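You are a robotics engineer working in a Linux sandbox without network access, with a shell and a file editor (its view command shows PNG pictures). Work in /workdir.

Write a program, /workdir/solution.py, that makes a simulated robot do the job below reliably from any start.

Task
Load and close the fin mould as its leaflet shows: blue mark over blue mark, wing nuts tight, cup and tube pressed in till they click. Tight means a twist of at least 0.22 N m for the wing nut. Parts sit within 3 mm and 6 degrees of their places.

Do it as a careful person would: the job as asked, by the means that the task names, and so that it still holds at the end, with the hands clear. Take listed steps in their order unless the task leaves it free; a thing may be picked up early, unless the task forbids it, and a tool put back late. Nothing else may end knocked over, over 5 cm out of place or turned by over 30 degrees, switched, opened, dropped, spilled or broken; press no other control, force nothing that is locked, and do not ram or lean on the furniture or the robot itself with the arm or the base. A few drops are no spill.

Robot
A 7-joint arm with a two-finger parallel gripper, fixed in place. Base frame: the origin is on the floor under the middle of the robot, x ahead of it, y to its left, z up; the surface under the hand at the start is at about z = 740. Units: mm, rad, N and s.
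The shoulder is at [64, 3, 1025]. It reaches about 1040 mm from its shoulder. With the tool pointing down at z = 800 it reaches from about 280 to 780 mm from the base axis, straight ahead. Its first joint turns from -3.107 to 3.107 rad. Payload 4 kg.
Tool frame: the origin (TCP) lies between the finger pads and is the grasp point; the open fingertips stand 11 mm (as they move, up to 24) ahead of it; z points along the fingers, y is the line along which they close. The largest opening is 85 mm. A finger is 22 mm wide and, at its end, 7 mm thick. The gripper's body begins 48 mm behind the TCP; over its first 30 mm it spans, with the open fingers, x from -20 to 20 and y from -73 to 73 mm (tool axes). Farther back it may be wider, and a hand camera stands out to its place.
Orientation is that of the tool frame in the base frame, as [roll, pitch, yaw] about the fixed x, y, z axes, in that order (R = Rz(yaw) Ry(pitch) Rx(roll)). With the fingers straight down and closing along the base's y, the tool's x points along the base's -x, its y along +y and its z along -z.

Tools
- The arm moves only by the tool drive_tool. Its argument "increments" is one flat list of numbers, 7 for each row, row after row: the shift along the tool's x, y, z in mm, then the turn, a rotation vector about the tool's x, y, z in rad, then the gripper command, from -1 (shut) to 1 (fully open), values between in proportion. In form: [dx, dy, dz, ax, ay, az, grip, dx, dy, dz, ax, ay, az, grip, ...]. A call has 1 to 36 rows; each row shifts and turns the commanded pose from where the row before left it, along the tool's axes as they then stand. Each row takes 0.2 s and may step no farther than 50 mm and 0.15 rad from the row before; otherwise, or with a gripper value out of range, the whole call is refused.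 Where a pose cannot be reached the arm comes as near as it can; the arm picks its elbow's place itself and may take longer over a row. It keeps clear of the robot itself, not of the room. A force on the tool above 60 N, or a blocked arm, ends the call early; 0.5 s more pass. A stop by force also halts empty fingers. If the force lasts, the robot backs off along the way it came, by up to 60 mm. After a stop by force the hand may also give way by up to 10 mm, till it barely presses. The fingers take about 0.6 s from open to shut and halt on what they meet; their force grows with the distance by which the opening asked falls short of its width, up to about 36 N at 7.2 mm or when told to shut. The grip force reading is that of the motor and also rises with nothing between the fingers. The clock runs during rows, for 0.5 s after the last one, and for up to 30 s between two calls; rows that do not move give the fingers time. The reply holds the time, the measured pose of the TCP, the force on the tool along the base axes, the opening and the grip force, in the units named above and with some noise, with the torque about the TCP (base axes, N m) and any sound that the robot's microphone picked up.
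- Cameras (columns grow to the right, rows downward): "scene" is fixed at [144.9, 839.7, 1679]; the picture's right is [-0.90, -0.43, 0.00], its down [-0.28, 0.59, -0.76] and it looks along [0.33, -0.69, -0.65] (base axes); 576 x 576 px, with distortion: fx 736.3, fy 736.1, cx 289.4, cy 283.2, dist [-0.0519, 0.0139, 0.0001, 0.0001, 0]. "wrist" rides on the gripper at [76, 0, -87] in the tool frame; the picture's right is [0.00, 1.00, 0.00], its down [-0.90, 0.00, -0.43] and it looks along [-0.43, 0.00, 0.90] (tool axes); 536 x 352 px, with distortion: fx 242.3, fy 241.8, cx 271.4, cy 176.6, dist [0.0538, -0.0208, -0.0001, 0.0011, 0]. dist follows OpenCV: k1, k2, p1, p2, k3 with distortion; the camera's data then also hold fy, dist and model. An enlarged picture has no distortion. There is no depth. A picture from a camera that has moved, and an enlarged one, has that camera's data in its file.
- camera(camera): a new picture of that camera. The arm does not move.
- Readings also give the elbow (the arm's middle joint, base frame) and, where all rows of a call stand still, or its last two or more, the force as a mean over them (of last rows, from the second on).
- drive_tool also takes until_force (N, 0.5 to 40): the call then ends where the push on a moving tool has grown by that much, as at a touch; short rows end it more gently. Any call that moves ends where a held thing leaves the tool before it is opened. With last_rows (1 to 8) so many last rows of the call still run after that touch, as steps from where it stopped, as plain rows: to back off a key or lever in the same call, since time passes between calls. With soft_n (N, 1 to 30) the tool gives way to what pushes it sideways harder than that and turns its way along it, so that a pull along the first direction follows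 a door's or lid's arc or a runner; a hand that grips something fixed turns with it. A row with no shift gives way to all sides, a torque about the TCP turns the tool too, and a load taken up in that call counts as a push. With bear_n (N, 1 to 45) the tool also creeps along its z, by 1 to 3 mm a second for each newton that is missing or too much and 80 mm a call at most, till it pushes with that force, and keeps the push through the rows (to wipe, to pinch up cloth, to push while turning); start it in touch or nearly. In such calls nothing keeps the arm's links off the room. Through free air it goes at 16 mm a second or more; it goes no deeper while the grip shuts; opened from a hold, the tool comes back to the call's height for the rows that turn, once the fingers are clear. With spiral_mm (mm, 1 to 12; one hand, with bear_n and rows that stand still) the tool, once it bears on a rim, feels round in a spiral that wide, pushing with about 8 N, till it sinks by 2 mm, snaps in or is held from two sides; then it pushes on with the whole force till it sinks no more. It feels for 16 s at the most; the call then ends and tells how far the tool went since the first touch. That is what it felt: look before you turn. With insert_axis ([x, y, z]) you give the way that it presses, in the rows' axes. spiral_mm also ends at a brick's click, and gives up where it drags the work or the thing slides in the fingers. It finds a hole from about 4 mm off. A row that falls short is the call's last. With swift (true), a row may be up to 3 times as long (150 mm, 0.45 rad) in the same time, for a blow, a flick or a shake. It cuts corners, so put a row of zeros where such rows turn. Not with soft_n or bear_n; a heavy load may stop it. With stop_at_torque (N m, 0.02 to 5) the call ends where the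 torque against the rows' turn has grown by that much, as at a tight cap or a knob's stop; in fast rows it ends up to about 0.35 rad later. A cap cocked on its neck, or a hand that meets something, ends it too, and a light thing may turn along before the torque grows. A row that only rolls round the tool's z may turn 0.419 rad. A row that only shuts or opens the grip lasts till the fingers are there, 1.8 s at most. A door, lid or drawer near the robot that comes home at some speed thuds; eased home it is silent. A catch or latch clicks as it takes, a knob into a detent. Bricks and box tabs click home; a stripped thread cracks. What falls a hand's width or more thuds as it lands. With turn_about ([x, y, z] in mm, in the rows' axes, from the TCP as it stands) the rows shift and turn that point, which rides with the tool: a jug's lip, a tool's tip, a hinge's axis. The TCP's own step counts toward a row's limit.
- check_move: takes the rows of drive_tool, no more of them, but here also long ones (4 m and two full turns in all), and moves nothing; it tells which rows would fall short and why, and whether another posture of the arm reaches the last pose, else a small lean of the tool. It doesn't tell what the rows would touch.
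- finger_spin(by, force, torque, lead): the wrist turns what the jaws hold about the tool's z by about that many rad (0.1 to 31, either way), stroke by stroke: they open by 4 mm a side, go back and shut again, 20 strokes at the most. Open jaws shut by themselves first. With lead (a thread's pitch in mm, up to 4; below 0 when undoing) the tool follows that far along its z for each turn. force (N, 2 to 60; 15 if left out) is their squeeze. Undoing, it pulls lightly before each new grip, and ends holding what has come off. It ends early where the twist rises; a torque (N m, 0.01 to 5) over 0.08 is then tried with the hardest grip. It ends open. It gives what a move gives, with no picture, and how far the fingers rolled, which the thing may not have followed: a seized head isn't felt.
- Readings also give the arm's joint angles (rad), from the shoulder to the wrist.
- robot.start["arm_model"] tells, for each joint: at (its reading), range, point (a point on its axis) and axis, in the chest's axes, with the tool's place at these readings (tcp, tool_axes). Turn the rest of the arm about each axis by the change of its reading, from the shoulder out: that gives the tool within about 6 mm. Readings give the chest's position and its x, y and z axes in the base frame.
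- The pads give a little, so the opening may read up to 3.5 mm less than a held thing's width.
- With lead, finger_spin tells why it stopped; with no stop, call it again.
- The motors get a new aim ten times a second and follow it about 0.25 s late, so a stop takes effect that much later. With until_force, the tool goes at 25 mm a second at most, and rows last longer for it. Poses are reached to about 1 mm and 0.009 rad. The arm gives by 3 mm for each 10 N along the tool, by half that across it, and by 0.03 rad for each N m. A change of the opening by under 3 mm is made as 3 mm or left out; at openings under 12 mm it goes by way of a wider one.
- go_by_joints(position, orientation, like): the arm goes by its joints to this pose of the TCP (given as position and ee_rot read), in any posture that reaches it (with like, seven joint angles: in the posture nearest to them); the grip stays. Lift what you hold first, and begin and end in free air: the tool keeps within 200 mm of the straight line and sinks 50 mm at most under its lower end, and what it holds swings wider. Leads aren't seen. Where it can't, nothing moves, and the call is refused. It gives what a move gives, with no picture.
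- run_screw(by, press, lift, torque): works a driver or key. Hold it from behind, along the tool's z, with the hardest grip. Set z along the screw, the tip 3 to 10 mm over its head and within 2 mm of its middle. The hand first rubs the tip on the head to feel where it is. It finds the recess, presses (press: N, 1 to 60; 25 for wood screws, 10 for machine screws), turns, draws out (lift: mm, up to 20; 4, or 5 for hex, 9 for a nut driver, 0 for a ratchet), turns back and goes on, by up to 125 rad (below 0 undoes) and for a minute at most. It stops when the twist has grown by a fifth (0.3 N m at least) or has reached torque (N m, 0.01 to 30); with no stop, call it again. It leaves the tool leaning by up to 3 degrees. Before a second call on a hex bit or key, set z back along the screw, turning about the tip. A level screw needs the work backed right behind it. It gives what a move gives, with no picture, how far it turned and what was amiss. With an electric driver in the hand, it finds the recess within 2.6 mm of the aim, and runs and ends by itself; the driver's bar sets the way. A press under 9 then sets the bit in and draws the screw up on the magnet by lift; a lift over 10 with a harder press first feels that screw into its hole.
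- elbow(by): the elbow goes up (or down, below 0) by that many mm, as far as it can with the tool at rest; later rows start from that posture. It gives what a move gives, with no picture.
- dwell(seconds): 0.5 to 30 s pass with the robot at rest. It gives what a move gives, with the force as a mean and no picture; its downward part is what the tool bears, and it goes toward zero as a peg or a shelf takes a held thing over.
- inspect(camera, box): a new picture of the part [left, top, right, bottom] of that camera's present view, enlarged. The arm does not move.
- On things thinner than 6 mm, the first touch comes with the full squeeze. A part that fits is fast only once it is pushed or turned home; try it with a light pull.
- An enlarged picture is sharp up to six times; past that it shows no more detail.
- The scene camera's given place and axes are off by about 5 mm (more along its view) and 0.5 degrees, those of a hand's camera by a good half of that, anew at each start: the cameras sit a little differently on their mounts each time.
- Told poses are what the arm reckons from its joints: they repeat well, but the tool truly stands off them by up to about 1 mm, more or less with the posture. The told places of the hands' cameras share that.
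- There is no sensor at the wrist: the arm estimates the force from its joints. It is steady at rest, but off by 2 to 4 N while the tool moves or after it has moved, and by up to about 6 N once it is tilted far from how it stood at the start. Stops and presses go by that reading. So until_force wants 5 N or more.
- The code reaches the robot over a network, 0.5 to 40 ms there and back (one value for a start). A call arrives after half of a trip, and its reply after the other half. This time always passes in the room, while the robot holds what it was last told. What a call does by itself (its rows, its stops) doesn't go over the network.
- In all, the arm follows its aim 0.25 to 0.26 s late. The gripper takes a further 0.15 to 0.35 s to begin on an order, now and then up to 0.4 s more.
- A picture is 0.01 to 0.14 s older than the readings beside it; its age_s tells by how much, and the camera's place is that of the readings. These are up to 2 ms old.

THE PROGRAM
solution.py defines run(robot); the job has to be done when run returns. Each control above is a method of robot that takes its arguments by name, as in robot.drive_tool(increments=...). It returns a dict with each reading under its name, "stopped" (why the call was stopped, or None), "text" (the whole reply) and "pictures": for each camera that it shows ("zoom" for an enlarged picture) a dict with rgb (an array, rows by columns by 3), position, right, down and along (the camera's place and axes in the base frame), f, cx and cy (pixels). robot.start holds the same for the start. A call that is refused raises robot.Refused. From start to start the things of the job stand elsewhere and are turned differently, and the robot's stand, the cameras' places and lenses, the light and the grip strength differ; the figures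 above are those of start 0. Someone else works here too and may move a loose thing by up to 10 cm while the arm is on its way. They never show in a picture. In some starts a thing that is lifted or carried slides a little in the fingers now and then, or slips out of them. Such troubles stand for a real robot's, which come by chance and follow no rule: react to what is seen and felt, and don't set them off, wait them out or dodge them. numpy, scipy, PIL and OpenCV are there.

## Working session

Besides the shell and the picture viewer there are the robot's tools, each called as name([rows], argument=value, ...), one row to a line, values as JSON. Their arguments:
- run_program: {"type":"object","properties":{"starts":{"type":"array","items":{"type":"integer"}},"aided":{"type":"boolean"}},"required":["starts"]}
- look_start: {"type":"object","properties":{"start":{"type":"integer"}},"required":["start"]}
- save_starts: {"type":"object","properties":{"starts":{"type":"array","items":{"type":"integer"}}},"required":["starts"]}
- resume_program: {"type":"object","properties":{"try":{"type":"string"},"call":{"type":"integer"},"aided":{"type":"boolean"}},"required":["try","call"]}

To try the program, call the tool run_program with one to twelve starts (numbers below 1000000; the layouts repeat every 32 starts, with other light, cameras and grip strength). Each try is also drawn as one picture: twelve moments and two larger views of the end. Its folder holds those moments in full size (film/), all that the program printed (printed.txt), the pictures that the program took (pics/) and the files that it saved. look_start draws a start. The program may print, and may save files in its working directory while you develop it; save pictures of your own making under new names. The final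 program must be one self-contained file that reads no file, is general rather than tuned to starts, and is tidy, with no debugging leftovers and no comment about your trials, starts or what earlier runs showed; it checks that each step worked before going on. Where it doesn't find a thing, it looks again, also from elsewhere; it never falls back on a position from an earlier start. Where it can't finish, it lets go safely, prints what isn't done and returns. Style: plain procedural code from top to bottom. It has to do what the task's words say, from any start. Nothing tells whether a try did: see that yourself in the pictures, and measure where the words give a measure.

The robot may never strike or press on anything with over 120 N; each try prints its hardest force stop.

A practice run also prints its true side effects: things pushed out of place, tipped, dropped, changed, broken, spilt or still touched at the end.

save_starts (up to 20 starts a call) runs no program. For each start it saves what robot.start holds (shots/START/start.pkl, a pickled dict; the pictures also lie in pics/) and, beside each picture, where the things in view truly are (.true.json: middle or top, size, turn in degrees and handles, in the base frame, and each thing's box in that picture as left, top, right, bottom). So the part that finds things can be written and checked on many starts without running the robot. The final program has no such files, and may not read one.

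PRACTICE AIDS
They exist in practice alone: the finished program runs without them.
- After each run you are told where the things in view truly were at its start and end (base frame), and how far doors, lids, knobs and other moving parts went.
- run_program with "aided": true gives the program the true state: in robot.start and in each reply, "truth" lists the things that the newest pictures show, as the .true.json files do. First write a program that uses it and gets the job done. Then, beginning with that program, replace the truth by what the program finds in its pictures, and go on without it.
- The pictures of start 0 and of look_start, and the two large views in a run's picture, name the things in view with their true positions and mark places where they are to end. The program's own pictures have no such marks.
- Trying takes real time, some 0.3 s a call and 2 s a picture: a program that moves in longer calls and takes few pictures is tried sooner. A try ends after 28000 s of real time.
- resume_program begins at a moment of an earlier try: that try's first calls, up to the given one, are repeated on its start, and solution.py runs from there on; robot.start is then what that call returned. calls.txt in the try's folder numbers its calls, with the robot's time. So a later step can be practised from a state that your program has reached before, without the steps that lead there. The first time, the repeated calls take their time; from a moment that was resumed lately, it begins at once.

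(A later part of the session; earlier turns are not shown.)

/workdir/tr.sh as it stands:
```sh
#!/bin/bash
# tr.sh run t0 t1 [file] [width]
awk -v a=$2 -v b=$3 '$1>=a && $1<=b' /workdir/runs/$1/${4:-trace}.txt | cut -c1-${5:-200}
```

run_program(starts=[3,4,5,6,7,8,10,11,12,13,14,15])

```text
start 3: the program ran to its end; ended at 756 s after 553 calls; force stops 0; side effects: none; picture: runs/025_start3/film.png
truly, at the start (base frame, mm): fin mould middle [491.0, 72.0, 770.0], turned -91.0 degrees; steel dowel middle [618.0, -44.0, 758.0], turned 29.0 degrees; steel dowel middle [427.0, -137.0, 758.0], turned 36.0 degrees; brass bush middle [628.0, 137.0, 749.0], turned -159.0 degrees; brass bush middle [437.0, -183.0, 749.0], turned 164.0 degrees; green fin core middle [351.0, -129.0, 749.0], turned -89.0 degrees; mould top middle [427.0, 397.0, 764.0], turned 145.0 degrees; wing nut middle [468.0, -97.0, 751.0], turned -9.0 degrees; wing nut middle [353.0, -1.0, 751.0], turned 27.0 degrees; red pouring cup middle [518.0, -210.0, 755.0], turned 22.0 degrees; white vent tube middle [618.0, -208.0, 775.0], turned -99.0 degrees
truly, at the end (base frame, mm): fin mould middle [491.0, 72.0, 770.0], turned -91.0 degrees; steel dowel middle [529.0, 161.0, 776.0], turned 67.0 degrees; steel dowel middle [526.0, -19.0, 776.0], turned -12.0 degrees; mould top middle [492.0, 72.0, 798.0], turned -91.0 degrees; wing nut middle [481.0, -22.0, 803.0], turned 87.0 degrees; wing nut middle [485.0, 166.0, 803.0], turned 102.0 degrees; red pouring cup middle [485.0, 122.0, 804.0], turned -4.0 degrees; white vent tube middle [504.0, 20.0, 809.0], turned -117.0 degrees; fin mould leaflet middle [821.0, 109.0, 873.0], turned -79.0 degrees; drilled block middle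 [621.0, -190.0, 749.0], turned -99.0 degrees
truly, parts that move: brown mailer left inner wall turns from 90 (shut) to 0 (open) degrees: 0 at the start, 0 to 0 on the way, 0 at the end; brown mailer left wall top turns from 90 (shut) to 0 (open) degrees: 0 at the start, 0 to 0 on the way, 0 at the end; brown mailer left back ear turns from 90 (shut) to 0 (open) degrees: 0 at the start, 0 to 0 on the way, 0 at the end; brown mailer left lid wing turns from 90 (shut) to 0 (open) degrees: 0 at the start, 0 to 0 on the way, 0 at the end
756 The mould is loaded and closed.

start 4: the program ran to its end; ended at 765 s after 548 calls; force stops 0; side effects: none; picture: runs/025_start4/film.png
truly, at the start (base frame, mm): fin mould middle [473.0, 95.0, 770.0], turned 101.0 degrees; steel dowel middle [620.0, 238.0, 758.0], turned 83.0 degrees; steel dowel middle [521.0, -141.0, 758.0], turned 174.0 degrees; brass bush middle [629.0, 144.0, 749.0], turned -111.0 degrees; brass bush middle [466.0, -65.0, 749.0], turned 64.0 degrees; green fin core middle [456.0, -245.0, 749.0], turned -15.0 degrees; mould top middle [556.0, 408.0, 764.0], turned -78.0 degrees; wing nut middle [579.0, -216.0, 751.0], turned -158.0 degrees; wing nut middle [632.0, 92.0, 751.0], turned -146.0 degrees; red pouring cup middle [636.0, -5.0, 755.0], turned 102.0 degrees; white vent tube middle [655.0, -148.0, 775.0], turned -90.0 degrees; drilled block middle [655.0, -130.0, 749.0], turned -90.0 degrees; zinc anode middle [465.0, -330.0, 748.0], turned -10.0 degrees; black cleat middle [585.0, -330.0, 748.0], turned 5.0 degrees
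truly, at the end (base frame, mm): fin mould middle [473.0, 95.0, 770.0], turned 101.0 degrees; steel dowel middle [421.0, 176.0, 776.0], turned 73.0 degrees; steel dowel middle [455.0, 0.0, 776.0], turned -116.0 degrees; mould top middle [473.0, 94.0, 798.0], turned 101.0 degrees; wing nut middle [463.0, 189.0, 803.0], turned -62.0 degrees; wing nut middle [498.0, 4.0, 803.0], turned -91.0 degrees; red pouring cup middle [490.0, 47.0, 804.0], turned 155.0 degrees; white vent tube middle [451.0, 143.0, 809.0], turned -60.0 degrees; drilled block middle [655.0, -130.0, 749.0], turned -90.0 degrees
truly, parts that move: brown mailer left inner wall turns from 90 (shut) to 0 (open) degrees: 0 at the start, 0 to 0 on the way, 0 at the end; brown mailer left wall top turns from 90 (shut) to 0 (open) degrees: 0 at the start, 0 to 0 on the way, 0 at the end; brown mailer left back ear turns from 90 (shut) to 0 (open) degrees: 0 at the start, 0 to 0 on the way, 0 at the end; brown mailer left outer wall turns from 90 (shut) to 0 (open) degrees: -0 at the start, -0 to -0 on the way, -0 at the end
765 The mould is loaded and closed.

start 5: the program ran to its end; ended at 778 s after 519 calls; force stops 0; side effects: none; picture: runs/025_start5/film.png
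truly, at the start (base frame, mm): fin mould middle [660.0, 60.0, 770.0], turned -97.0 degrees; steel dowel middle [755.0, -208.0, 758.0], turned 117.0 degrees; steel dowel middle [533.0, -110.0, 758.0], turned 119.0 degrees; brass bush middle [540.0, -167.0, 749.0], turned -140.0 degrees; brass bush middle [583.0, -293.0, 749.0], turned -124.0 degrees; green fin core middle [358.0, -283.0, 749.0], turned -103.0 degrees; mould top middle [443.0, 172.0, 764.0], turned 118.0 degrees; wing nut middle [522.0, 3.0, 751.0], turned 137.0 degrees; wing nut middle [522.0, -260.0, 751.0], turned 104.0 degrees; red pouring cup middle [441.0, -277.0, 755.0], turned -145.0 degrees; white vent tube middle [659.0, -253.0, 775.0], turned -87.0 degrees; drilled block middle [658.0, -235.0, 749.0], turned -87.0 degrees; zinc anode middle [465.0, -430.0, 748.0], turned -10.0 degrees
truly, at the end (base frame, mm): fin mould middle [659.0, 60.0, 770.0], turned -97.0 degrees; steel dowel middle [684.0, -33.0, 776.0], turned 122.0 degrees; steel dowel middle [706.0, 145.0, 776.0], turned 170.0 degrees; mould top middle [659.0, 60.0, 798.0], turned -97.0 degrees; wing nut middle [662.0, 155.0, 803.0], turned -85.0 degrees; wing nut middle [640.0, -32.0, 803.0], turned -99.0 degrees; red pouring cup middle [657.0, 111.0, 804.0], turned 4.0 degrees; white vent tube middle [666.0, 7.0, 809.0], turned -80.0 degrees; fin mould leaflet middle [912.0, -1.0, 873.0], turned -89.0 degrees; drilled block middle [658.0, -235.0, 749.0], turned -87.0 degrees
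truly, parts that move: brown mailer left inner wall turns from 90 (shut) to 0 (open) degrees: 0 at the start, 0 to 0 on the way, 0 at the end; brown mailer left wall top turns from 90 (shut) to 0 (open) degrees: 0 at the start, 0 to 0 on the way, 0 at the end; brown mailer left outer wall turns from 90 (shut) to 0 (open) degrees: -0 at the start, -0 to -0 on the way, -0 at the end
778 The mould is loaded and closed.

start 6: the program ran to its end; ended at 803 s after 569 calls; force stops 0; side effects: none; picture: runs/025_start6/film.png
truly, at the start (base frame, mm): fin mould middle [553.0, 96.0, 770.0], turned -16.0 degrees; steel dowel middle [647.0, -151.0, 758.0], turned 140.0 degrees; steel dowel middle [545.0, -86.0, 758.0], turned -110.0 degrees; brass bush middle [501.0, -327.0, 749.0], turned 176.0 degrees; brass bush middle [491.0, -361.0, 749.0], turned 107.0 degrees; green fin core middle [495.0, -207.0, 749.0], turned -133.0 degrees; mould top middle [516.0, 346.0, 764.0], turned -168.0 degrees; wing nut middle [800.0, -19.0, 751.0], turned 2.0 degrees; wing nut middle [629.0, -337.0, 751.0], turned 87.0 degrees; red pouring cup middle [759.0, -337.0, 755.0], turned 101.0 degrees; white vent tube middle [740.0, -223.0, 775.0], turned -83.0 degrees
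truly, at the end (base frame, mm): fin mould middle [552.0, 96.0, 770.0], turned -16.0 degrees; steel dowel middle [649.0, 107.0, 776.0], turned 157.0 degrees; steel dowel middle [475.0, 154.0, 776.0], turned -92.0 degrees; mould top middle [553.0, 96.0, 798.0], turned -15.0 degrees; wing nut middle [460.0, 113.0, 803.0], turned 99.0 degrees; wing nut middle [641.0, 63.0, 803.0], turned -90.0 degrees; red pouring cup middle [503.0, 101.0, 804.0], turned -108.0 degrees; white vent tube middle [607.0, 95.0, 809.0], turned -66.0 degrees; fin mould leaflet middle [977.0, 74.0, 873.0], turned -92.0 degrees; drilled block middle [737.0, -204.0, 749.0], turned -84.0 degrees
truly, parts that move: brown mailer left inner wall turns from 90 (shut) to 0 (open) degrees: 0 at the start, 0 to 0 on the way, 0 at the end; brown mailer left wall top turns from 90 (shut) to 0 (open) degrees: 0 at the start, 0 to 0 on the way, 0 at the end; brown mailer left outer wall turns from 90 (shut) to 0 (open) degrees: -0 at the start, -0 to -0 on the way, -0 at the end; brown mailer left lid wing turns from 90 (shut) to 0 (open) degrees: 0 at the start, 0 to 0 on the way, 0 at the end
803 The mould is loaded and closed.

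start 7: the program ran to its end; ended at 728 s after 515 calls; force stops 0; side effects: none; picture: runs/025_start7/film.png
truly, at the start (base frame, mm): fin mould middle [489.0, 144.0, 770.0], turned 81.0 degrees; steel dowel middle [471.0, -56.0, 758.0], turned 12.0 degrees; steel dowel middle [582.0, -34.0, 758.0], turned 124.0 degrees; brass bush middle [663.0, 122.0, 749.0], turned 141.0 degrees; brass bush middle [518.0, -171.0, 749.0], turned -140.0 degrees; green fin core middle [418.0, -184.0, 749.0], turned -91.0 degrees; mould top middle [480.0, 428.0, 764.0], turned -101.0 degrees; wing nut middle [493.0, -108.0, 751.0], turned 115.0 degrees; wing nut middle [673.0, 186.0, 751.0], turned 99.0 degrees; red pouring cup middle [534.0, -229.0, 755.0], turned 129.0 degrees; white vent tube middle [678.0, -95.0, 775.0], turned -72.0 degrees; drilled block middle [673.0, -78.0, 749.0], turned -72.0 degrees
truly, at the end (base frame, mm): fin mould middle [488.0, 144.0, 770.0], turned 81.0 degrees; steel dowel middle [438.0, 61.0, 776.0], turned 34.0 degrees; steel dowel middle [466.0, 239.0, 776.0], turned 160.0 degrees; mould top middle [487.0, 145.0, 798.0], turned 81.0 degrees; wing nut middle [481.0, 50.0, 803.0], turned -83.0 degrees; wing nut middle [510.0, 236.0, 803.0], turned 117.0 degrees; red pouring cup middle [488.0, 94.0, 804.0], turned 168.0 degrees; white vent tube middle [482.0, 198.0, 809.0], turned -39.0 degrees; drilled block middle [672.0, -78.0, 749.0], turned -72.0 degrees
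truly, parts that move: brown mailer left inner wall turns from 90 (shut) to 0 (open) degrees: 0 at the start, 0 to 0 on the way, 0 at the end; brown mailer left wall top turns from 90 (shut) to 0 (open) degrees: 0 at the start, 0 to 0 on the way, 0 at the end; brown mailer left outer wall turns from 90 (shut) to 0 (open) degrees: -0 at the start, -0 to -0 on the way, -0 at the end; brown mailer left back ear turns from 90 (shut) to 0 (open) degrees: 0 at the start, 0 to 0 on the way, 0 at the end
728 The mould is loaded and closed.

start 8: the program ran to its end; ended at 754 s after 533 calls; force stops 0; side effects: none; picture: runs/025_start8/film.png
truly, at the start (base frame, mm): fin mould middle [427.0, 157.0, 770.0], turned -86.0 degrees; steel dowel middle [635.0, 97.0, 758.0], turned -102.0 degrees; steel dowel middle [700.0, -59.0, 758.0], turned -169.0 degrees; brass bush middle [700.0, -251.0, 749.0], turned 77.0 degrees; brass bush middle [646.0, 148.0, 749.0], turned 24.0 degrees; green fin core middle [513.0, -59.0, 749.0], turned -82.0 degrees; mould top middle [683.0, 291.0, 764.0], turned -97.0 degrees; wing nut middle [464.0, -254.0, 751.0], turned 121.0 degrees; wing nut middle [598.0, 111.0, 751.0], turned -93.0 degrees; red pouring cup middle [679.0, 48.0, 755.0], turned 177.0 degrees; white vent tube middle [629.0, -184.0, 775.0], turned -85.0 degrees
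truly, at the end (base frame, mm): fin mould middle [426.0, 157.0, 770.0], turned -86.0 degrees; steel dowel middle [457.0, 250.0, 776.0], turned -98.0 degrees; steel dowel middle [468.0, 70.0, 776.0], turned -164.0 degrees; mould top middle [426.0, 158.0, 798.0], turned -87.0 degrees; wing nut middle [424.0, 63.0, 803.0], turned -85.0 degrees; wing nut middle [412.0, 250.0, 803.0], turned -53.0 degrees; red pouring cup middle [415.0, 207.0, 804.0], turned 4.0 degrees; white vent tube middle [443.0, 107.0, 809.0], turned -72.0 degrees; drilled block middle [628.0, -166.0, 749.0], turned -85.0 degrees
truly, parts that move: brown mailer left inner wall turns from 90 (shut) to 0 (open) degrees: 0 at the start, 0 to 0 on the way, 0 at the end; brown mailer left wall top turns from 90 (shut) to 0 (open) degrees: 0 at the start, 0 to 0 on the way, 0 at the end; brown mailer left outer wall turns from 90 (shut) to 0 (open) degrees: -0 at the start, -0 to -0 on the way, -0 at the end; brown mailer left back ear turns from 90 (shut) to 0 (open) degrees: 0 at the start, 0 to 0 on the way, 0 at the end
754 The mould is loaded and closed.

start 10: the program ran to its end; ended at 748 s after 529 calls; force stops 0; side effects: none; picture: runs/025_start10/film.png
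truly, at the start (base frame, mm): fin mould middle [539.0, 42.0, 770.0], turned 88.0 degrees; steel dowel middle [472.0, -195.0, 758.0], turned 52.0 degrees; steel dowel middle [406.0, -106.0, 758.0], turned 121.0 degrees; brass bush middle [413.0, -32.0, 749.0], turned 56.0 degrees; brass bush middle [503.0, -136.0, 749.0], turned 79.0 degrees; green fin core middle [400.0, 79.0, 749.0], turned -76.0 degrees; mould top middle [532.0, 301.0, 764.0], turned -30.0 degrees; wing nut middle [738.0, -54.0, 751.0], turned -44.0 degrees; wing nut middle [678.0, 150.0, 751.0], turned 134.0 degrees; red pouring cup middle [579.0, -122.0, 755.0], turned -67.0 degrees; white vent tube middle [668.0, -130.0, 775.0], turned -86.0 degrees
truly, at the end (base frame, mm): fin mould middle [538.0, 42.0, 770.0], turned 88.0 degrees; steel dowel middle [504.0, 132.0, 776.0], turned 108.0 degrees; steel dowel middle [499.0, -47.0, 776.0], turned 55.0 degrees; mould top middle [538.0, 42.0, 798.0], turned 88.0 degrees; wing nut middle [543.0, -53.0, 803.0], turned 77.0 degrees; wing nut middle [549.0, 135.0, 803.0], turned -75.0 degrees; red pouring cup middle [544.0, -9.0, 804.0], turned 176.0 degrees; white vent tube middle [526.0, 94.0, 809.0], turned -63.0 degrees; drilled block middle [667.0, -112.0, 749.0], turned -86.0 degrees; fin mould leaflet middle [890.0, 27.0, 873.0], turned -89.0 degrees; zinc anode middle [465.0, -330.0, 748.0], turned -10.0 degrees
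truly, parts that move: brown mailer left inner wall turns from 90 (shut) to 0 (open) degrees: 0 at the start, 0 to 0 on the way, 0 at the end; brown mailer left wall top turns from 90 (shut) to 0 (open) degrees: 0 at the start, 0 to 0 on the way, 0 at the end; brown mailer left outer wall turns from 90 (shut) to 0 (open) degrees: -0 at the start, -0 to -0 on the way, -0 at the end; brown mailer left back ear turns from 90 (shut) to 0 (open) degrees: 0 at the start, 0 to 0 on the way, 0 at the end
748 The mould is loaded and closed.

start 11: the program ran to its end; ended at 762 s after 546 calls; force stops 0; side effects: none; picture: runs/025_start11/film.png
truly, at the start (base frame, mm): fin mould middle [502.0, 8.0, 770.0], turned -88.0 degrees; steel dowel middle [676.0, -17.0, 758.0], turned 72.0 degrees; steel dowel middle [374.0, -62.0, 758.0], turned -118.0 degrees; brass bush middle [477.0, -208.0, 749.0], turned 51.0 degrees; brass bush middle [626.0, 118.0, 749.0], turned -136.0 degrees; green fin core middle [387.0, -325.0, 749.0], turned -40.0 degrees; mould top middle [427.0, 326.0, 764.0], turned 74.0 degrees; wing nut middle [386.0, -219.0, 751.0], turned -81.0 degrees; wing nut middle [668.0, -189.0, 751.0], turned -72.0 degrees; red pouring cup middle [601.0, -363.0, 759.0], turned 3.0 degrees; white vent tube middle [598.0, -267.0, 775.0], turned -93.0 degrees
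truly, at the end (base frame, mm): fin mould middle [501.0, 8.0, 770.0], turned -88.0 degrees; steel dowel middle [534.0, 99.0, 776.0], turned 107.0 degrees; steel dowel middle [541.0, -80.0, 776.0], turned -150.0 degrees; mould top middle [501.0, 8.0, 798.0], turned -88.0 degrees; wing nut middle [490.0, 102.0, 803.0], turned 95.0 degrees; wing nut middle [497.0, -86.0, 803.0], turned 86.0 degrees; red pouring cup middle [491.0, 58.0, 804.0], turned 3.0 degrees; white vent tube middle [516.0, -43.0, 809.0], turned -108.0 degrees; drilled block middle [599.0, -249.0, 749.0], turned -93.0 degrees; fin mould leaflet middle [845.0, -49.0, 873.0], turned -83.0 degrees
truly, parts that move: brown mailer left inner wall turns from 90 (shut) to 0 (open) degrees: 0 at the start, 0 to 0 on the way, 0 at the end; brown mailer left wall top turns from 90 (shut) to 0 (open) degrees: 0 at the start, 0 to 0 on the way, 0 at the end; brown mailer left back ear turns from 90 (shut) to 0 (open) degrees: 0 at the start, 0 to 0 on the way, 0 at the end; brown mailer left lid wing turns from 90 (shut) to 0 (open) degrees: 0 at the start, 0 to 0 on the way, 0 at the end
762 The mould is loaded and closed.

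start 12: the program ran to its end; ended at 1447 s after 1077 calls; force stops 0; side effects: none; picture: runs/025_start12/film.png
truly, at the start (base frame, mm): fin mould middle [526.0, 65.0, 770.0], turned -93.0 degrees; steel dowel middle [382.0, 170.0, 758.0], turned 139.0 degrees; steel dowel middle [393.0, 109.0, 758.0], turned 32.0 degrees; brass bush middle [406.0, -72.0, 749.0], turned -163.0 degrees; brass bush middle [623.0, -125.0, 749.0], turned -44.0 degrees; green fin core middle [530.0, -219.0, 749.0], turned 38.0 degrees; mould top middle [660.0, 289.0, 764.0], turned -2.0 degrees; wing nut middle [650.0, 75.0, 751.0], turned -97.0 degrees; wing nut middle [566.0, -109.0, 751.0], turned 124.0 degrees; red pouring cup middle [738.0, -41.0, 755.0], turned -143.0 degrees; white vent tube middle [715.0, -172.0, 775.0], turned -78.0 degrees; drilled block middle [711.0, -154.0, 749.0], turned -78.0 degrees; fin mould leaflet middle [902.0, -57.0, 873.0], turned -83.0 degrees; black cleat middle [585.0, -380.0, 748.0], turned 5.0 degrees; zinc anode middle [465.0, -380.0, 748.0], turned -10.0 degrees
truly, at the end (base frame, mm): fin mould middle [524.0, -122.0, 770.0], turned -29.0 degrees; steel dowel middle [620.0, -134.0, 776.0], turned 95.0 degrees; steel dowel middle [462.0, -47.0, 776.0], turned 5.0 degrees; mould top middle [524.0, -121.0, 798.0], turned -29.0 degrees; wing nut middle [438.0, -84.0, 803.0], turned -44.0 degrees; wing nut middle [603.0, -174.0, 803.0], turned 125.0 degrees; red pouring cup middle [476.0, -104.0, 804.0], turned 42.0 degrees; white vent tube middle [576.0, -135.0, 809.0], turned -12.0 degrees; drilled block middle [711.0, -154.0, 749.0], turned -78.0 degrees; black cleat middle [585.0, -380.0, 748.0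], turned 5.0 degrees; zinc anode middle [465.0, -380.0, 748.0], turned -10.0 degrees; fin mould leaflet middle [902.0, -57.0, 873.0], turned -83.0 degrees; brown mailer left inner wall middle [480.0, -496.0, 741.0], turned to 0.0 degrees (shut 90.0, open 0.0)
truly, parts that move: brown mailer left inner wall turns from 90 (shut) to 0 (open) degrees: 0 at the start, 0 to 0 on the way, 0 at the end; brown mailer left wall top turns from 90 (shut) to 0 (open) degrees: 0 at the start, 0 to 0 on the way, 0 at the end; brown mailer left outer wall turns from 90 (shut) to 0 (open) degrees: -0 at the start, -0 to -0 on the way, -0 at the end
124 At the bush: the bush is not where it was
267 At the core: the core is not seen in the fingers
286 While putting back: the arm fell short of a pose
667 At the nut: the nut cannot be gripped where it is
728 At the nut: the nut cannot be gripped where it is
787 At the nut: the nut cannot be gripped where it is
852 At the nut: the nut cannot be gripped where it is
910 At the nut: the nut cannot be gripped where it is
1381 At the tube: the mould is not where it was
1383 While putting back: the tube slipped out of the fingers
1447 The mould is loaded and closed.

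start 13: the program ran to its end; ended at 776 s after 543 calls; force stops 0; side effects: none; picture: runs/025_start13/film.png
truly, at the start (base frame, mm): fin mould middle [520.0, 228.0, 770.0], turned -15.0 degrees; steel dowel middle [487.0, -69.0, 758.0], turned 88.0 degrees; steel dowel middle [559.0, -66.0, 758.0], turned 80.0 degrees; brass bush middle [708.0, -89.0, 749.0], turned -141.0 degrees; brass bush middle [751.0, -67.0, 749.0], turned 78.0 degrees; green fin core middle [362.0, -152.0, 749.0], turned 168.0 degrees; mould top middle [465.0, 452.0, 764.0], turned -23.0 degrees; wing nut middle [485.0, -167.0, 751.0], turned 44.0 degrees; wing nut middle [454.0, 76.0, 751.0], turned 98.0 degrees; red pouring cup middle [369.0, -64.0, 755.0], turned 63.0 degrees; white vent tube middle [606.0, -52.0, 775.0], turned -90.0 degrees; drilled block middle [606.0, -34.0, 749.0], turned -90.0 degrees
truly, at the end (base frame, mm): fin mould middle [520.0, 228.0, 770.0], turned -15.0 degrees; steel dowel middle [443.0, 285.0, 776.0], turned 121.0 degrees; steel dowel middle [617.0, 240.0, 776.0], turned 19.0 degrees; mould top middle [521.0, 228.0, 798.0], turned -14.0 degrees; wing nut middle [609.0, 196.0, 803.0], turned 107.0 degrees; wing nut middle [427.0, 244.0, 803.0], turned 126.0 degrees; red pouring cup middle [471.0, 232.0, 804.0], turned -144.0 degrees; white vent tube middle [575.0, 227.0, 809.0], turned -70.0 degrees; fin mould leaflet middle [797.0, 245.0, 873.0], turned -88.0 degrees; drilled block middle [606.0, -34.0, 749.0], turned -90.0 degrees
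truly, parts that move: brown mailer left inner wall turns from 90 (shut) to 0 (open) degrees: 0 at the start, 0 to 0 on the way, 0 at the end; brown mailer left wall top turns from 90 (shut) to 0 (open) degrees: 0 at the start, 0 to 0 on the way, 0 at the end; brown mailer left back ear turns from 90 (shut) to 0 (open) degrees: 0 at the start, 0 to 0 on the way, 0 at the end; brown mailer left lid wing turns from 90 (shut) to 0 (open) degrees: 0 at the start, 0 to 0 on the way, 0 at the end; brown mailer left outer wall turns from 90 (shut) to 0 (open) degrees: -0 at the start, -0 to -0 on the way, -0 at the end
776 The mould is loaded and closed.

start 14: the program ran to its end; ended at 942 s after 655 calls; force stops 0; side effects: none; picture: runs/025_start14/film.png
truly, at the start (base frame, mm): fin mould middle [534.0, 74.0, 770.0], turned -108.0 degrees; steel dowel middle [403.0, -298.0, 758.0], turned 23.0 degrees; steel dowel middle [559.0, -114.0, 758.0], turned 121.0 degrees; brass bush middle [345.0, -136.0, 749.0], turned 95.0 degrees; brass bush middle [459.0, -305.0, 749.0], turned -129.0 degrees; green fin core middle [339.0, -39.0, 749.0], turned 102.0 degrees; mould top middle [477.0, 358.0, 764.0], turned 52.0 degrees; wing nut middle [496.0, -209.0, 751.0], turned 1.0 degrees; wing nut middle [459.0, -101.0, 751.0], turned -153.0 degrees; red pouring cup middle [579.0, -294.0, 759.0], turned -32.0 degrees; white vent tube middle [605.0, -198.0, 775.0], turned -90.0 degrees; drilled block middle [605.0, -180.0, 749.0], turned -90.0 degrees; zinc anode middle [415.0, -380.0, 748.0], turned -10.0 degrees; black cleat middle [535.0, -380.0, 748.0], turned 5.0 degrees; fin mould leaflet middle [804.0, 54.0, 873.0], turned -77.0 degrees
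truly, at the end (base frame, mm): fin mould middle [538.0, 98.0, 770.0], turned -112.0 degrees; steel dowel middle [537.0, 2.0, 776.0], turned 62.0 degrees; steel dowel middle [606.0, 168.0, 776.0], turned 146.0 degrees; green fin core middle [537.0, 98.0, 774.0], turned -113.0 degrees; mould top middle [538.0, 99.0, 798.0], turned -112.0 degrees; wing nut middle [495.0, 15.0, 803.0], turned 87.0 degrees; wing nut middle [567.0, 188.0, 803.0], turned -76.0 degrees; red pouring cup middle [550.0, 148.0, 804.0], turned -23.0 degrees; white vent tube middle [530.0, 46.0, 809.0], turned -53.0 degrees; fin mould leaflet middle [804.0, 54.0, 873.0], turned -77.0 degrees; drilled block middle [620.0, -229.0, 749.0], turned -94.0 degrees
truly, parts that move: brown mailer left inner wall turns from 90 (shut) to 0 (open) degrees: 0 at the start, 0 to 0 on the way, 0 at the end; brown mailer left wall top turns from 90 (shut) to 0 (open) degrees: 0 at the start, 0 to 0 on the way, 0 at the end; brown mailer left back ear turns from 90 (shut) to 0 (open) degrees: 0 at the start, 0 to 0 on the way, 0 at the end; brown mailer left lid wing turns from 90 (shut) to 0 (open) degrees: 0 at the start, 0 to 0 on the way, 0 at the end
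710 At the cup: the arm fell short of a pose
942 The mould is loaded and closed.

start 15: the program ran to its end; ended at 908 s after 623 calls; force stops 0; side effects: none; picture: runs/025_start15/film.png
truly, at the start (base frame, mm): fin mould middle [644.0, 105.0, 770.0], turned -179.0 degrees; steel dowel middle [634.0, -290.0, 758.0], turned -137.0 degrees; steel dowel middle [476.0, 9.0, 758.0], turned 109.0 degrees; brass bush middle [574.0, -259.0, 749.0], turned -90.0 degrees; brass bush middle [504.0, -167.0, 749.0], turned 67.0 degrees; green fin core middle [483.0, -277.0, 749.0], turned 80.0 degrees; mould top middle [667.0, 281.0, 764.0], turned 1.0 degrees; wing nut middle [677.0, -12.0, 751.0], turned 89.0 degrees; wing nut middle [551.0, -155.0, 751.0], turned 128.0 degrees; red pouring cup middle [449.0, -89.0, 755.0], turned -65.0 degrees; white vent tube middle [707.0, -259.0, 775.0], turned -80.0 degrees; zinc anode middle [515.0, -430.0, 748.0], turned -10.0 degrees; black cleat middle [635.0, -430.0, 748.0], turned 5.0 degrees; drilled block middle [704.0, -241.0, 749.0], turned -80.0 degrees; brown mailer left inner wall middle [530.0, -546.0, 741.0], turned to 0.0 degrees (shut 90.0, open 0.0); brown mailer left wall top middle [530.0, -580.0, 741.0], turned to 0.0 degrees (shut 90.0, open 0.0)
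truly, at the end (base frame, mm): fin mould middle [646.0, 103.0, 770.0], turned 180.0 degrees; steel dowel middle [556.0, 67.0, 776.0], turned -144.0 degrees; steel dowel middle [736.0, 67.0, 776.0], turned 77.0 degrees; brass bush middle [693.0, 117.0, 774.0], turned -66.0 degrees; mould top middle [646.0, 103.0, 798.0], turned 180.0 degrees; wing nut middle [740.0, 111.0, 803.0], turned -87.0 degrees; wing nut middle [552.0, 111.0, 803.0], turned -75.0 degrees; red pouring cup middle [696.0, 111.0, 804.0], turned 79.0 degrees; white vent tube middle [594.0, 90.0, 809.0], turned -19.0 degrees; fin mould leaflet middle [921.0, 30.0, 873.0], turned -98.0 degrees; drilled block middle [704.0, -241.0, 749.0], turned -80.0 degrees
truly, parts that move: brown mailer left inner wall turns from 90 (shut) to 0 (open) degrees: 0 at the start, 0 to 0 on the way, 0 at the end; brown mailer left wall top turns from 90 (shut) to 0 (open) degrees: 0 at the start, 0 to 0 on the way, 0 at the end; brown mailer left outer wall turns from 90 (shut) to 0 (open) degrees: -0 at the start, -0 to -0 on the way, -0 at the end
304 At the nut: the nut slipped out of the fingers
908 The mould is loaded and closed.
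```

```bash
cd /workdir; ./tr.sh 025_start12 235 345 trace 210; ./tr.sh 025_start12 255 290 detail 170; echo; ./tr.sh 025_start14 670 770 trace 230;  ./tr.sh 025_start14 680 730 detail 170
```

```text
 237.3   recheck(core[491.9,-248.5,740.0 h38 t0.0],..,6) -> None q0.87 n121 #31
 245.1   measure_load() -> None [-28.25   0.25  29.48] z[-0. -0. -1.] x[ 1. -0. -0.] w55.5 q0.83 n86 #32
 246.3 take(core[491.9,-248.5,740.0 h38 t0.0],way(c0.46 w56 o70 pick[513.9,-231.2,769.5 h38 t0.0] place[526.2,83.5,795.0 h-93 t0.0]),..) -> None [513.9,-231.1,783.2 h38 t0.2] F[1.1, 0.9, -0.3] Tz0.02 w55.5 q[0.
 252.7   measure_load() -> None [-32.06   0.17  23.47] z[-0. -0. -1.] x[ 1. -0. -0.] w54.8 q0.55 n83 #33
 252.7   fit_mould(..) -> True [526.2,65.0,740.0 h-92 t0.0] q0.80 n116 #34
 253.8   measure_load() -> None [-28.59   0.58  31.7 ] z[-0. -0. -1.] x[ 1.  0. -0.] w54.8 q0.42 n87 #35
 253.8   fit_mould(..) -> True [526.6,68.7,740.0 h-93 t0.0] q0.76 n122 #36
 255.9   measure_load() -> None [-34.46   0.47  24.93] z[ 0.08  0.   -1.  ] x[1.   0.01 0.08] w54.8 q0.58 n85 #37
 255.9   fit_mould(..) -> True [526.4,65.2,740.0 h-92 t0.0] q0.79 n114 #38
 260.9 aim(core,0,0) -> None 
 262.1   lower(20.73,6) -> True [527.1,79.4,810.8 h-92 t4.5] F[-1.1, -1.6, 2.0] Tz-0.03 w54.8 q[ 0.8  0.9 -1.3]
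 263.4   lower(19.33,12) -> True [526.5,80.0,810.9 h-92 t4.5] F[-0.4, -1.7, 1.4] Tz0.02 w54.8 q[ 0.8  0.9 -1.3]
 263.4 sink(core) -> False left 17.8
 264.5   measure_load() -> None [-28.41  -0.21  29.48] z[-0. -0. -1.] x[ 1. -0. -0.] w54.8 q0.31 n86 #39
 264.5   fit_mould(..) -> True [526.4,65.1,740.0 h-93 t0.0] q0.74 n105 #40
 266.7     measure_load FAILED q0.27 n87 #41
 266.7 >> At the core: the core is not seen in the fingers
 268.5   !! out of reach, approached as far as the arm can: row 1 [526.2,83.2,822.2 h-93 t0.6] F[1.0, 0.8, 0.1] Tz-0.08 w54.8 q[ 0.3  0.8 -1.5]
 280.3   unwind() -> None 
 285.7 >> While putting back: the arm fell short of a pose
 286.7 lower(51.10,6) -> True [514.6,-230.7,791.3 h38 t0.3] F[-0.8, 0.2, 0.8] Tz-0.14 w54.5 q[0.2 0.8 1.3]
 294.5 unwind() -> None 
 310.5   fit_mould(..) -> False [526.4,65.1,740.0 h-93 t0.0] q0.00 n0 #42
 324.4   recheck(core[490.0,-252.0,748.8 h38 t28.3],..,6,3) -> None q0.86 n133 #43
 255.9 aim/travel [526.5,87.2,824.4 h-93 t0.1] F[-1.4, -1.3, 0.2] Tz-0.01 w54.8 q[ 0.8  0.9 -1.2] g24.7 
 257.3 aim/travel [527.5,80.0,820.5 h-92 t4.3] F[-2.2, 0.8, 0.6] Tz0.0 w54.8 q[ 0.8  0.9 -1.3] g24.5 
 258.2 aim/settle/glide [526.6,79.5,814.2 h-92 t4.4] F[-2.2, -0.1, 5.2] Tz0.22 w54.8 q[ 0.8  0.9 -1.3] g25.1 
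 259.1 aim/settle/glide [527.1,79.3,813.8 h-92 t4.4] F[-2.4, -0.8, 5.9] Tz0.22 w54.8 q[ 0.8  0.9 -1.3] g25.0 
 260.0 aim/settle/glide [526.6,79.3,813.4 h-92 t4.2] F[-2.4, -1.2, 6.7] Tz0.25 w54.8 q[ 0.8  0.9 -1.3] g24.7 
 260.9 aim/settle/glide [526.9,79.4,813.1 h-92 t4.5] F[-2.4, -2.0, 7.7] Tz0.08 w54.8 q[ 0.8  0.9 -1.3] g24.6 
 262.1 sink/lower/glide [527.1,79.4,810.8 h-92 t4.5] F[-1.1, -1.6, 2.0] Tz-0.03 w54.8 q[ 0.8  0.9 -1.3] g24.5 stopped in row 3: the force on the tool changed by as much a
 263.4 sink/lower/glide [526.5,80.0,810.9 h-92 t4.5] F[-0.4, -1.7, 1.4] Tz0.02 w54.8 q[ 0.8  0.9 -1.3] g24.1 stopped in row 4: the force on the tool changed by as much a
 264.5 glide [526.6,80.6,819.2 h-92 t4.9] F[0.7, 0.4, -0.8] Tz-0.06 w54.8 q[ 0.8  0.9 -1.3] g24.4 
 266.7 aim/travel [526.2,83.3,822.3 h-93 t0.1] F[0.3, -0.2, -0.1] Tz0.07 w54.8 q[ 0.8  0.9 -1.2] g24.6 
 268.5 clear_hand/put_down/travel [526.2,83.2,822.2 h-93 t0.6] F[1.0, 0.8, 0.1] Tz-0.08 w54.8 q[ 0.3  0.8 -1.5] g24.9 
 275.1 clear_hand/put_down/travel [510.3,-228.9,789.9 h39 t0.5] F[-10.1, 3.9, 12.9] Tz0.38 w55.2 q[-0.3  0.8  0.9] g26.2 
 276.9 clear_hand/put_down/travel/unwind/glide [514.2,-228.6,934.0 h38 t0.1] F[-1.9, -0.3, 1.9] Tz-0.19 w54.8 q[-0.3  1.1  1. ] g25.4 
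 277.9 clear_hand/put_down/travel/unwind/glide [514.2,-228.7,934.3 h38 t0.1] F[-1.8, -0.3, 2.0] Tz-0.2 w54.8 q[-0.3  1.1  1. ] g25.0 
 280.3 clear_hand/put_down/travel/unwind [520.3,0.4,1000.9 h90 t0.2] F[0.8, -0.3, 1.3] Tz-0.08 w54.8 q[-0.   1.2  1.6] g25.0 
 285.7 clear_hand/put_down/travel [515.4,-231.3,791.1 h38 t0.3] F[-3.6, 1.5, 16.3] Tz-0.07 w54.5 q[0.2 0.8 1.3] g24.3 
 286.7 clear_hand/lower/glide [514.6,-230.7,791.3 h38 t0.3] F[-0.8, 0.2, 0.8] Tz-0.14 w54.5 q[0.2 0.8 1.3] g23.8 stopped in row 3: the force on the tool changed by as muc
 287.8 clear_hand/let_go/jaws [514.6,-230.1,791.0 h38 t0.4] F[0.1, 0.0, 0.1] Tz-0.12 w63.2 q[0.2 0.8 1.3] g0.0 
 289.1 clear_hand/let_go/glide [514.3,-229.9,820.9 h38 t0.3] F[-1.2, -0.3, -0.9] Tz0.02 w63.2 q[0.2 0.8 1.3] g0.0 

 677.0   measure_load() -> None [18.71  0.14 34.86] z[-0.71 -0.   -0.71] x[ 0.71  0.   -0.71] w32.0 q0.79 n102 #58
 677.0   fit_mould(..) -> True [531.2,73.7,740.0 h-109 t0.0] q0.69 n238 #59
 681.1 aim(cup,0,0) -> None 
 682.4   lower(12.54,6) -> True [542.8,133.6,830.0 h72 t45.1] F[1.4, 1.1, 1.0] Tz-0.15 w32.0 q[-0.   1.7  0.6]
 683.8   lower(9.74,12) -> True [542.7,133.9,830.0 h72 t45.1] F[1.7, 1.5, 0.4] Tz-0.24 w32.0 q[-0.   1.7  0.6]
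 685.2   lower(11.24,22) -> False [543.1,134.3,829.8 h71 t45.8] F[-2.4, 1.6, 21.0] Tz-0.28 w32.0 q[-0.   1.7  0.6]
 685.2 sink(cup) -> False left 8.1
 686.5   measure_load() -> None [18.77  0.24 34.79] z[-0.71 -0.   -0.71] x[ 0.71  0.   -0.71] w32.0 q0.69 n102 #60
 686.5   fit_mould(..) -> True [530.8,72.9,740.0 h-109 t0.0] q0.72 n228 #61
 689.6   measure_load() -> None [18.71  0.15 34.86] z[-0.71 -0.   -0.71] x[ 0.71  0.   -0.71] w32.0 q0.78 n102 #62
 689.6   fit_mould(..) -> True [530.9,73.3,740.0 h-109 t0.0] q0.70 n231 #63
 690.9 aim(cup,0,0) -> None 
 692.1   lower(11.72,6) -> True [542.6,134.2,830.0 h72 t45.0] F[-0.5, 1.3, 0.3] Tz0.07 w32.0 q[-0.   1.7  0.6]
 693.5   lower(9.72,12) -> True [542.7,134.5,829.7 h72 t45.0] F[-0.5, 1.8, -0.1] Tz0.1 w32.0 q[-0.   1.7  0.6]
 694.9   lower(10.92,22) -> False [543.0,135.5,829.2 h72 t45.4] F[-4.5, 2.5, 17.8] Tz-0.01 w32.0 q[-0.   1.7  0.6]
 694.9 sink(cup) -> False left 7.4
 696.2 !! heard: snap [541.4,134.4,823.3 h72 t44.3] F[0.5, 4.3, -11.4] Tz0.1 w32.0 q[-0.   1.7  0.6] CLICK
 696.2   measure_load() -> None [18.37  0.64 34.15] z[-0.71 -0.   -0.71] x[ 0.71  0.   -0.71] w32.0 q0.49 n110 #64
 696.2   fit_mould(..) -> True [530.9,72.1,740.0 h-108 t0.0] q0.63 n210 #65
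 699.5   !! heard: pop [544.5,130.5,858.1 h71 t45.3] F[0.0, 0.7, 19.4] Tz-0.18 w30.4 q[-0.   1.7  0.6] CLICK
 705.6   unwind() -> None 
 710.0 >> At the cup: the arm fell short of a pose
 725.4   unwind() -> None 
 731.6   measure_load() -> None [20.42 -0.03 27.56] z[-0.88 -0.   -0.47] x[ 0.47  0.   -0.88] w30.4 q0.77 n85 #66
 737.1   lower(12,6) -> True [570.3,-306.8,782.9 h58 t40.2] F[0.6, 0.7, 4.2] Tz0.28 w30.4 q[-0.1  1.2  2.2] CLICK
 739.6 put_down([588.3,-277.8,763.6 h-119 t77.9]) -> None 
 746.4 unwind() -> None 
 767.2   fit_mould(..) -> False [530.9,72.1,740.0 h-108 t0.0] q0.00 n0 #67
 680.2 aim/settle/glide [543.3,134.9,832.4 h72 t45.1] F[0.2, 1.5, 0.9] Tz0.03 w32.0 q[-0.   1.7  0.6] g26.6 
 681.1 aim/settle/glide [542.9,133.4,833.7 h72 t45.1] F[0.9, 1.4, 0.0] Tz-0.04 w32.0 q[-0.   1.7  0.6] g26.6 
 682.4 sink/lower/glide [542.8,133.6,830.0 h72 t45.1] F[1.4, 1.1, 1.0] Tz-0.15 w32.0 q[-0.   1.7  0.6] g26.7 stopped in row 4: the force on the tool changed by as much a
 683.8 sink/lower/glide [542.7,133.9,830.0 h72 t45.1] F[1.7, 1.5, 0.4] Tz-0.24 w32.0 q[-0.   1.7  0.6] g26.7 stopped in row 4: the force on the tool changed by as much a
 685.2 sink/lower/glide [543.1,134.3,829.8 h71 t45.8] F[-2.4, 1.6, 21.0] Tz-0.28 w32.0 q[-0.   1.7  0.6] g26.9 
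 686.5 glide [543.1,133.5,830.2 h72 t44.6] F[0.9, 1.8, 4.2] Tz-0.15 w32.0 q[-0.   1.7  0.6] g26.7 
 689.6 aim/travel [542.4,134.3,837.7 h72 t45.0] F[0.4, 0.1, -0.2] Tz-0.08 w32.0 q[-0.   1.7  0.6] g27.2 
 690.9 aim/settle/glide [542.5,134.2,832.9 h72 t45.0] F[0.6, 1.3, -0.1] Tz-0.04 w32.0 q[-0.   1.7  0.6] g26.7 
 692.1 sink/lower/glide [542.6,134.2,830.0 h72 t45.0] F[-0.5, 1.3, 0.3] Tz0.07 w32.0 q[-0.   1.7  0.6] g26.7 stopped in row 4: the force on the tool changed by as much a
 693.5 sink/lower/glide [542.7,134.5,829.7 h72 t45.0] F[-0.5, 1.8, -0.1] Tz0.1 w32.0 q[-0.   1.7  0.6] g26.5 stopped in row 4: the force on the tool changed by as much a
 694.9 sink/lower/glide [543.0,135.5,829.2 h72 t45.4] F[-4.5, 2.5, 17.8] Tz-0.01 w32.0 q[-0.   1.7  0.6] g26.4 
 696.2 glide [541.4,134.4,823.3 h72 t44.3] F[0.5, 4.3, -11.4] Tz0.1 w32.0 q[-0.   1.7  0.6] CLICK g27.2 
 699.5 aim/travel [544.5,130.5,858.1 h71 t45.3] F[0.0, 0.7, 19.4] Tz-0.18 w30.4 q[-0.   1.7  0.6] CLICK g27.3 
 700.9 aim/travel/unwind/glide [543.8,130.2,928.5 h72 t45.0] F[-1.1, 1.3, -0.3] Tz0.11 w30.4 q[-0.   1.8  0.7] CLICK g26.7 
 701.8 aim/travel/unwind/glide [543.6,130.2,928.2 h72 t45.0] F[-1.2, 1.2, -0.3] Tz0.11 w30.4 q[-0.   1.8  0.7] CLICK g26.9 
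 705.6 aim/travel/unwind [520.2,0.3,999.7 h90 t0.2] F[-0.6, 1.0, -0.6] Tz-0.12 w30.4 q[-0.1  1.2  1.6] CLICK g26.8 
 710.0 aim/travel [542.5,134.2,853.4 h72 t45.8] F[-4.0, 1.1, 25.1] Tz-0.01 w30.4 q[0.2 1.7 0.7] CLICK g27.0 
 717.8 clear_hand/put_down/travel [568.4,-305.5,779.2 h58 t59.3] F[-4.6, 9.0, 18.2] Tz0.28 w30.4 q[-0.4  1.4  2.2] CLICK g27.0 
 719.1 clear_hand/put_down/travel [568.1,-305.5,778.7 h59 t59.8] F[-10.8, 10.4, 33.3] Tz0.4 w30.4 q[-0.4  1.4  2.2] CLICK g26.8 
 721.0 clear_hand/put_down/travel/unwind/glide [573.2,-307.4,920.9 h56 t58.0] F[1.8, 1.1, 3.4] Tz0.32 w30.4 q[-0.4  1.5  2. ] CLICK g26.7 
 722.0 clear_hand/put_down/travel/unwind/glide [573.2,-307.4,921.0 h56 t58.0] F[1.7, 1.0, 3.4] Tz0.32 w30.4 q[-0.4  1.5  2. ] CLICK g27.4 
 725.4 clear_hand/put_down/travel/unwind [520.0,-0.2,1000.6 h90 t0.1] F[-0.3, 0.7, -2.0] Tz0.02 w30.4 q[-0.   1.2  1.6] CLICK g26.8 
```

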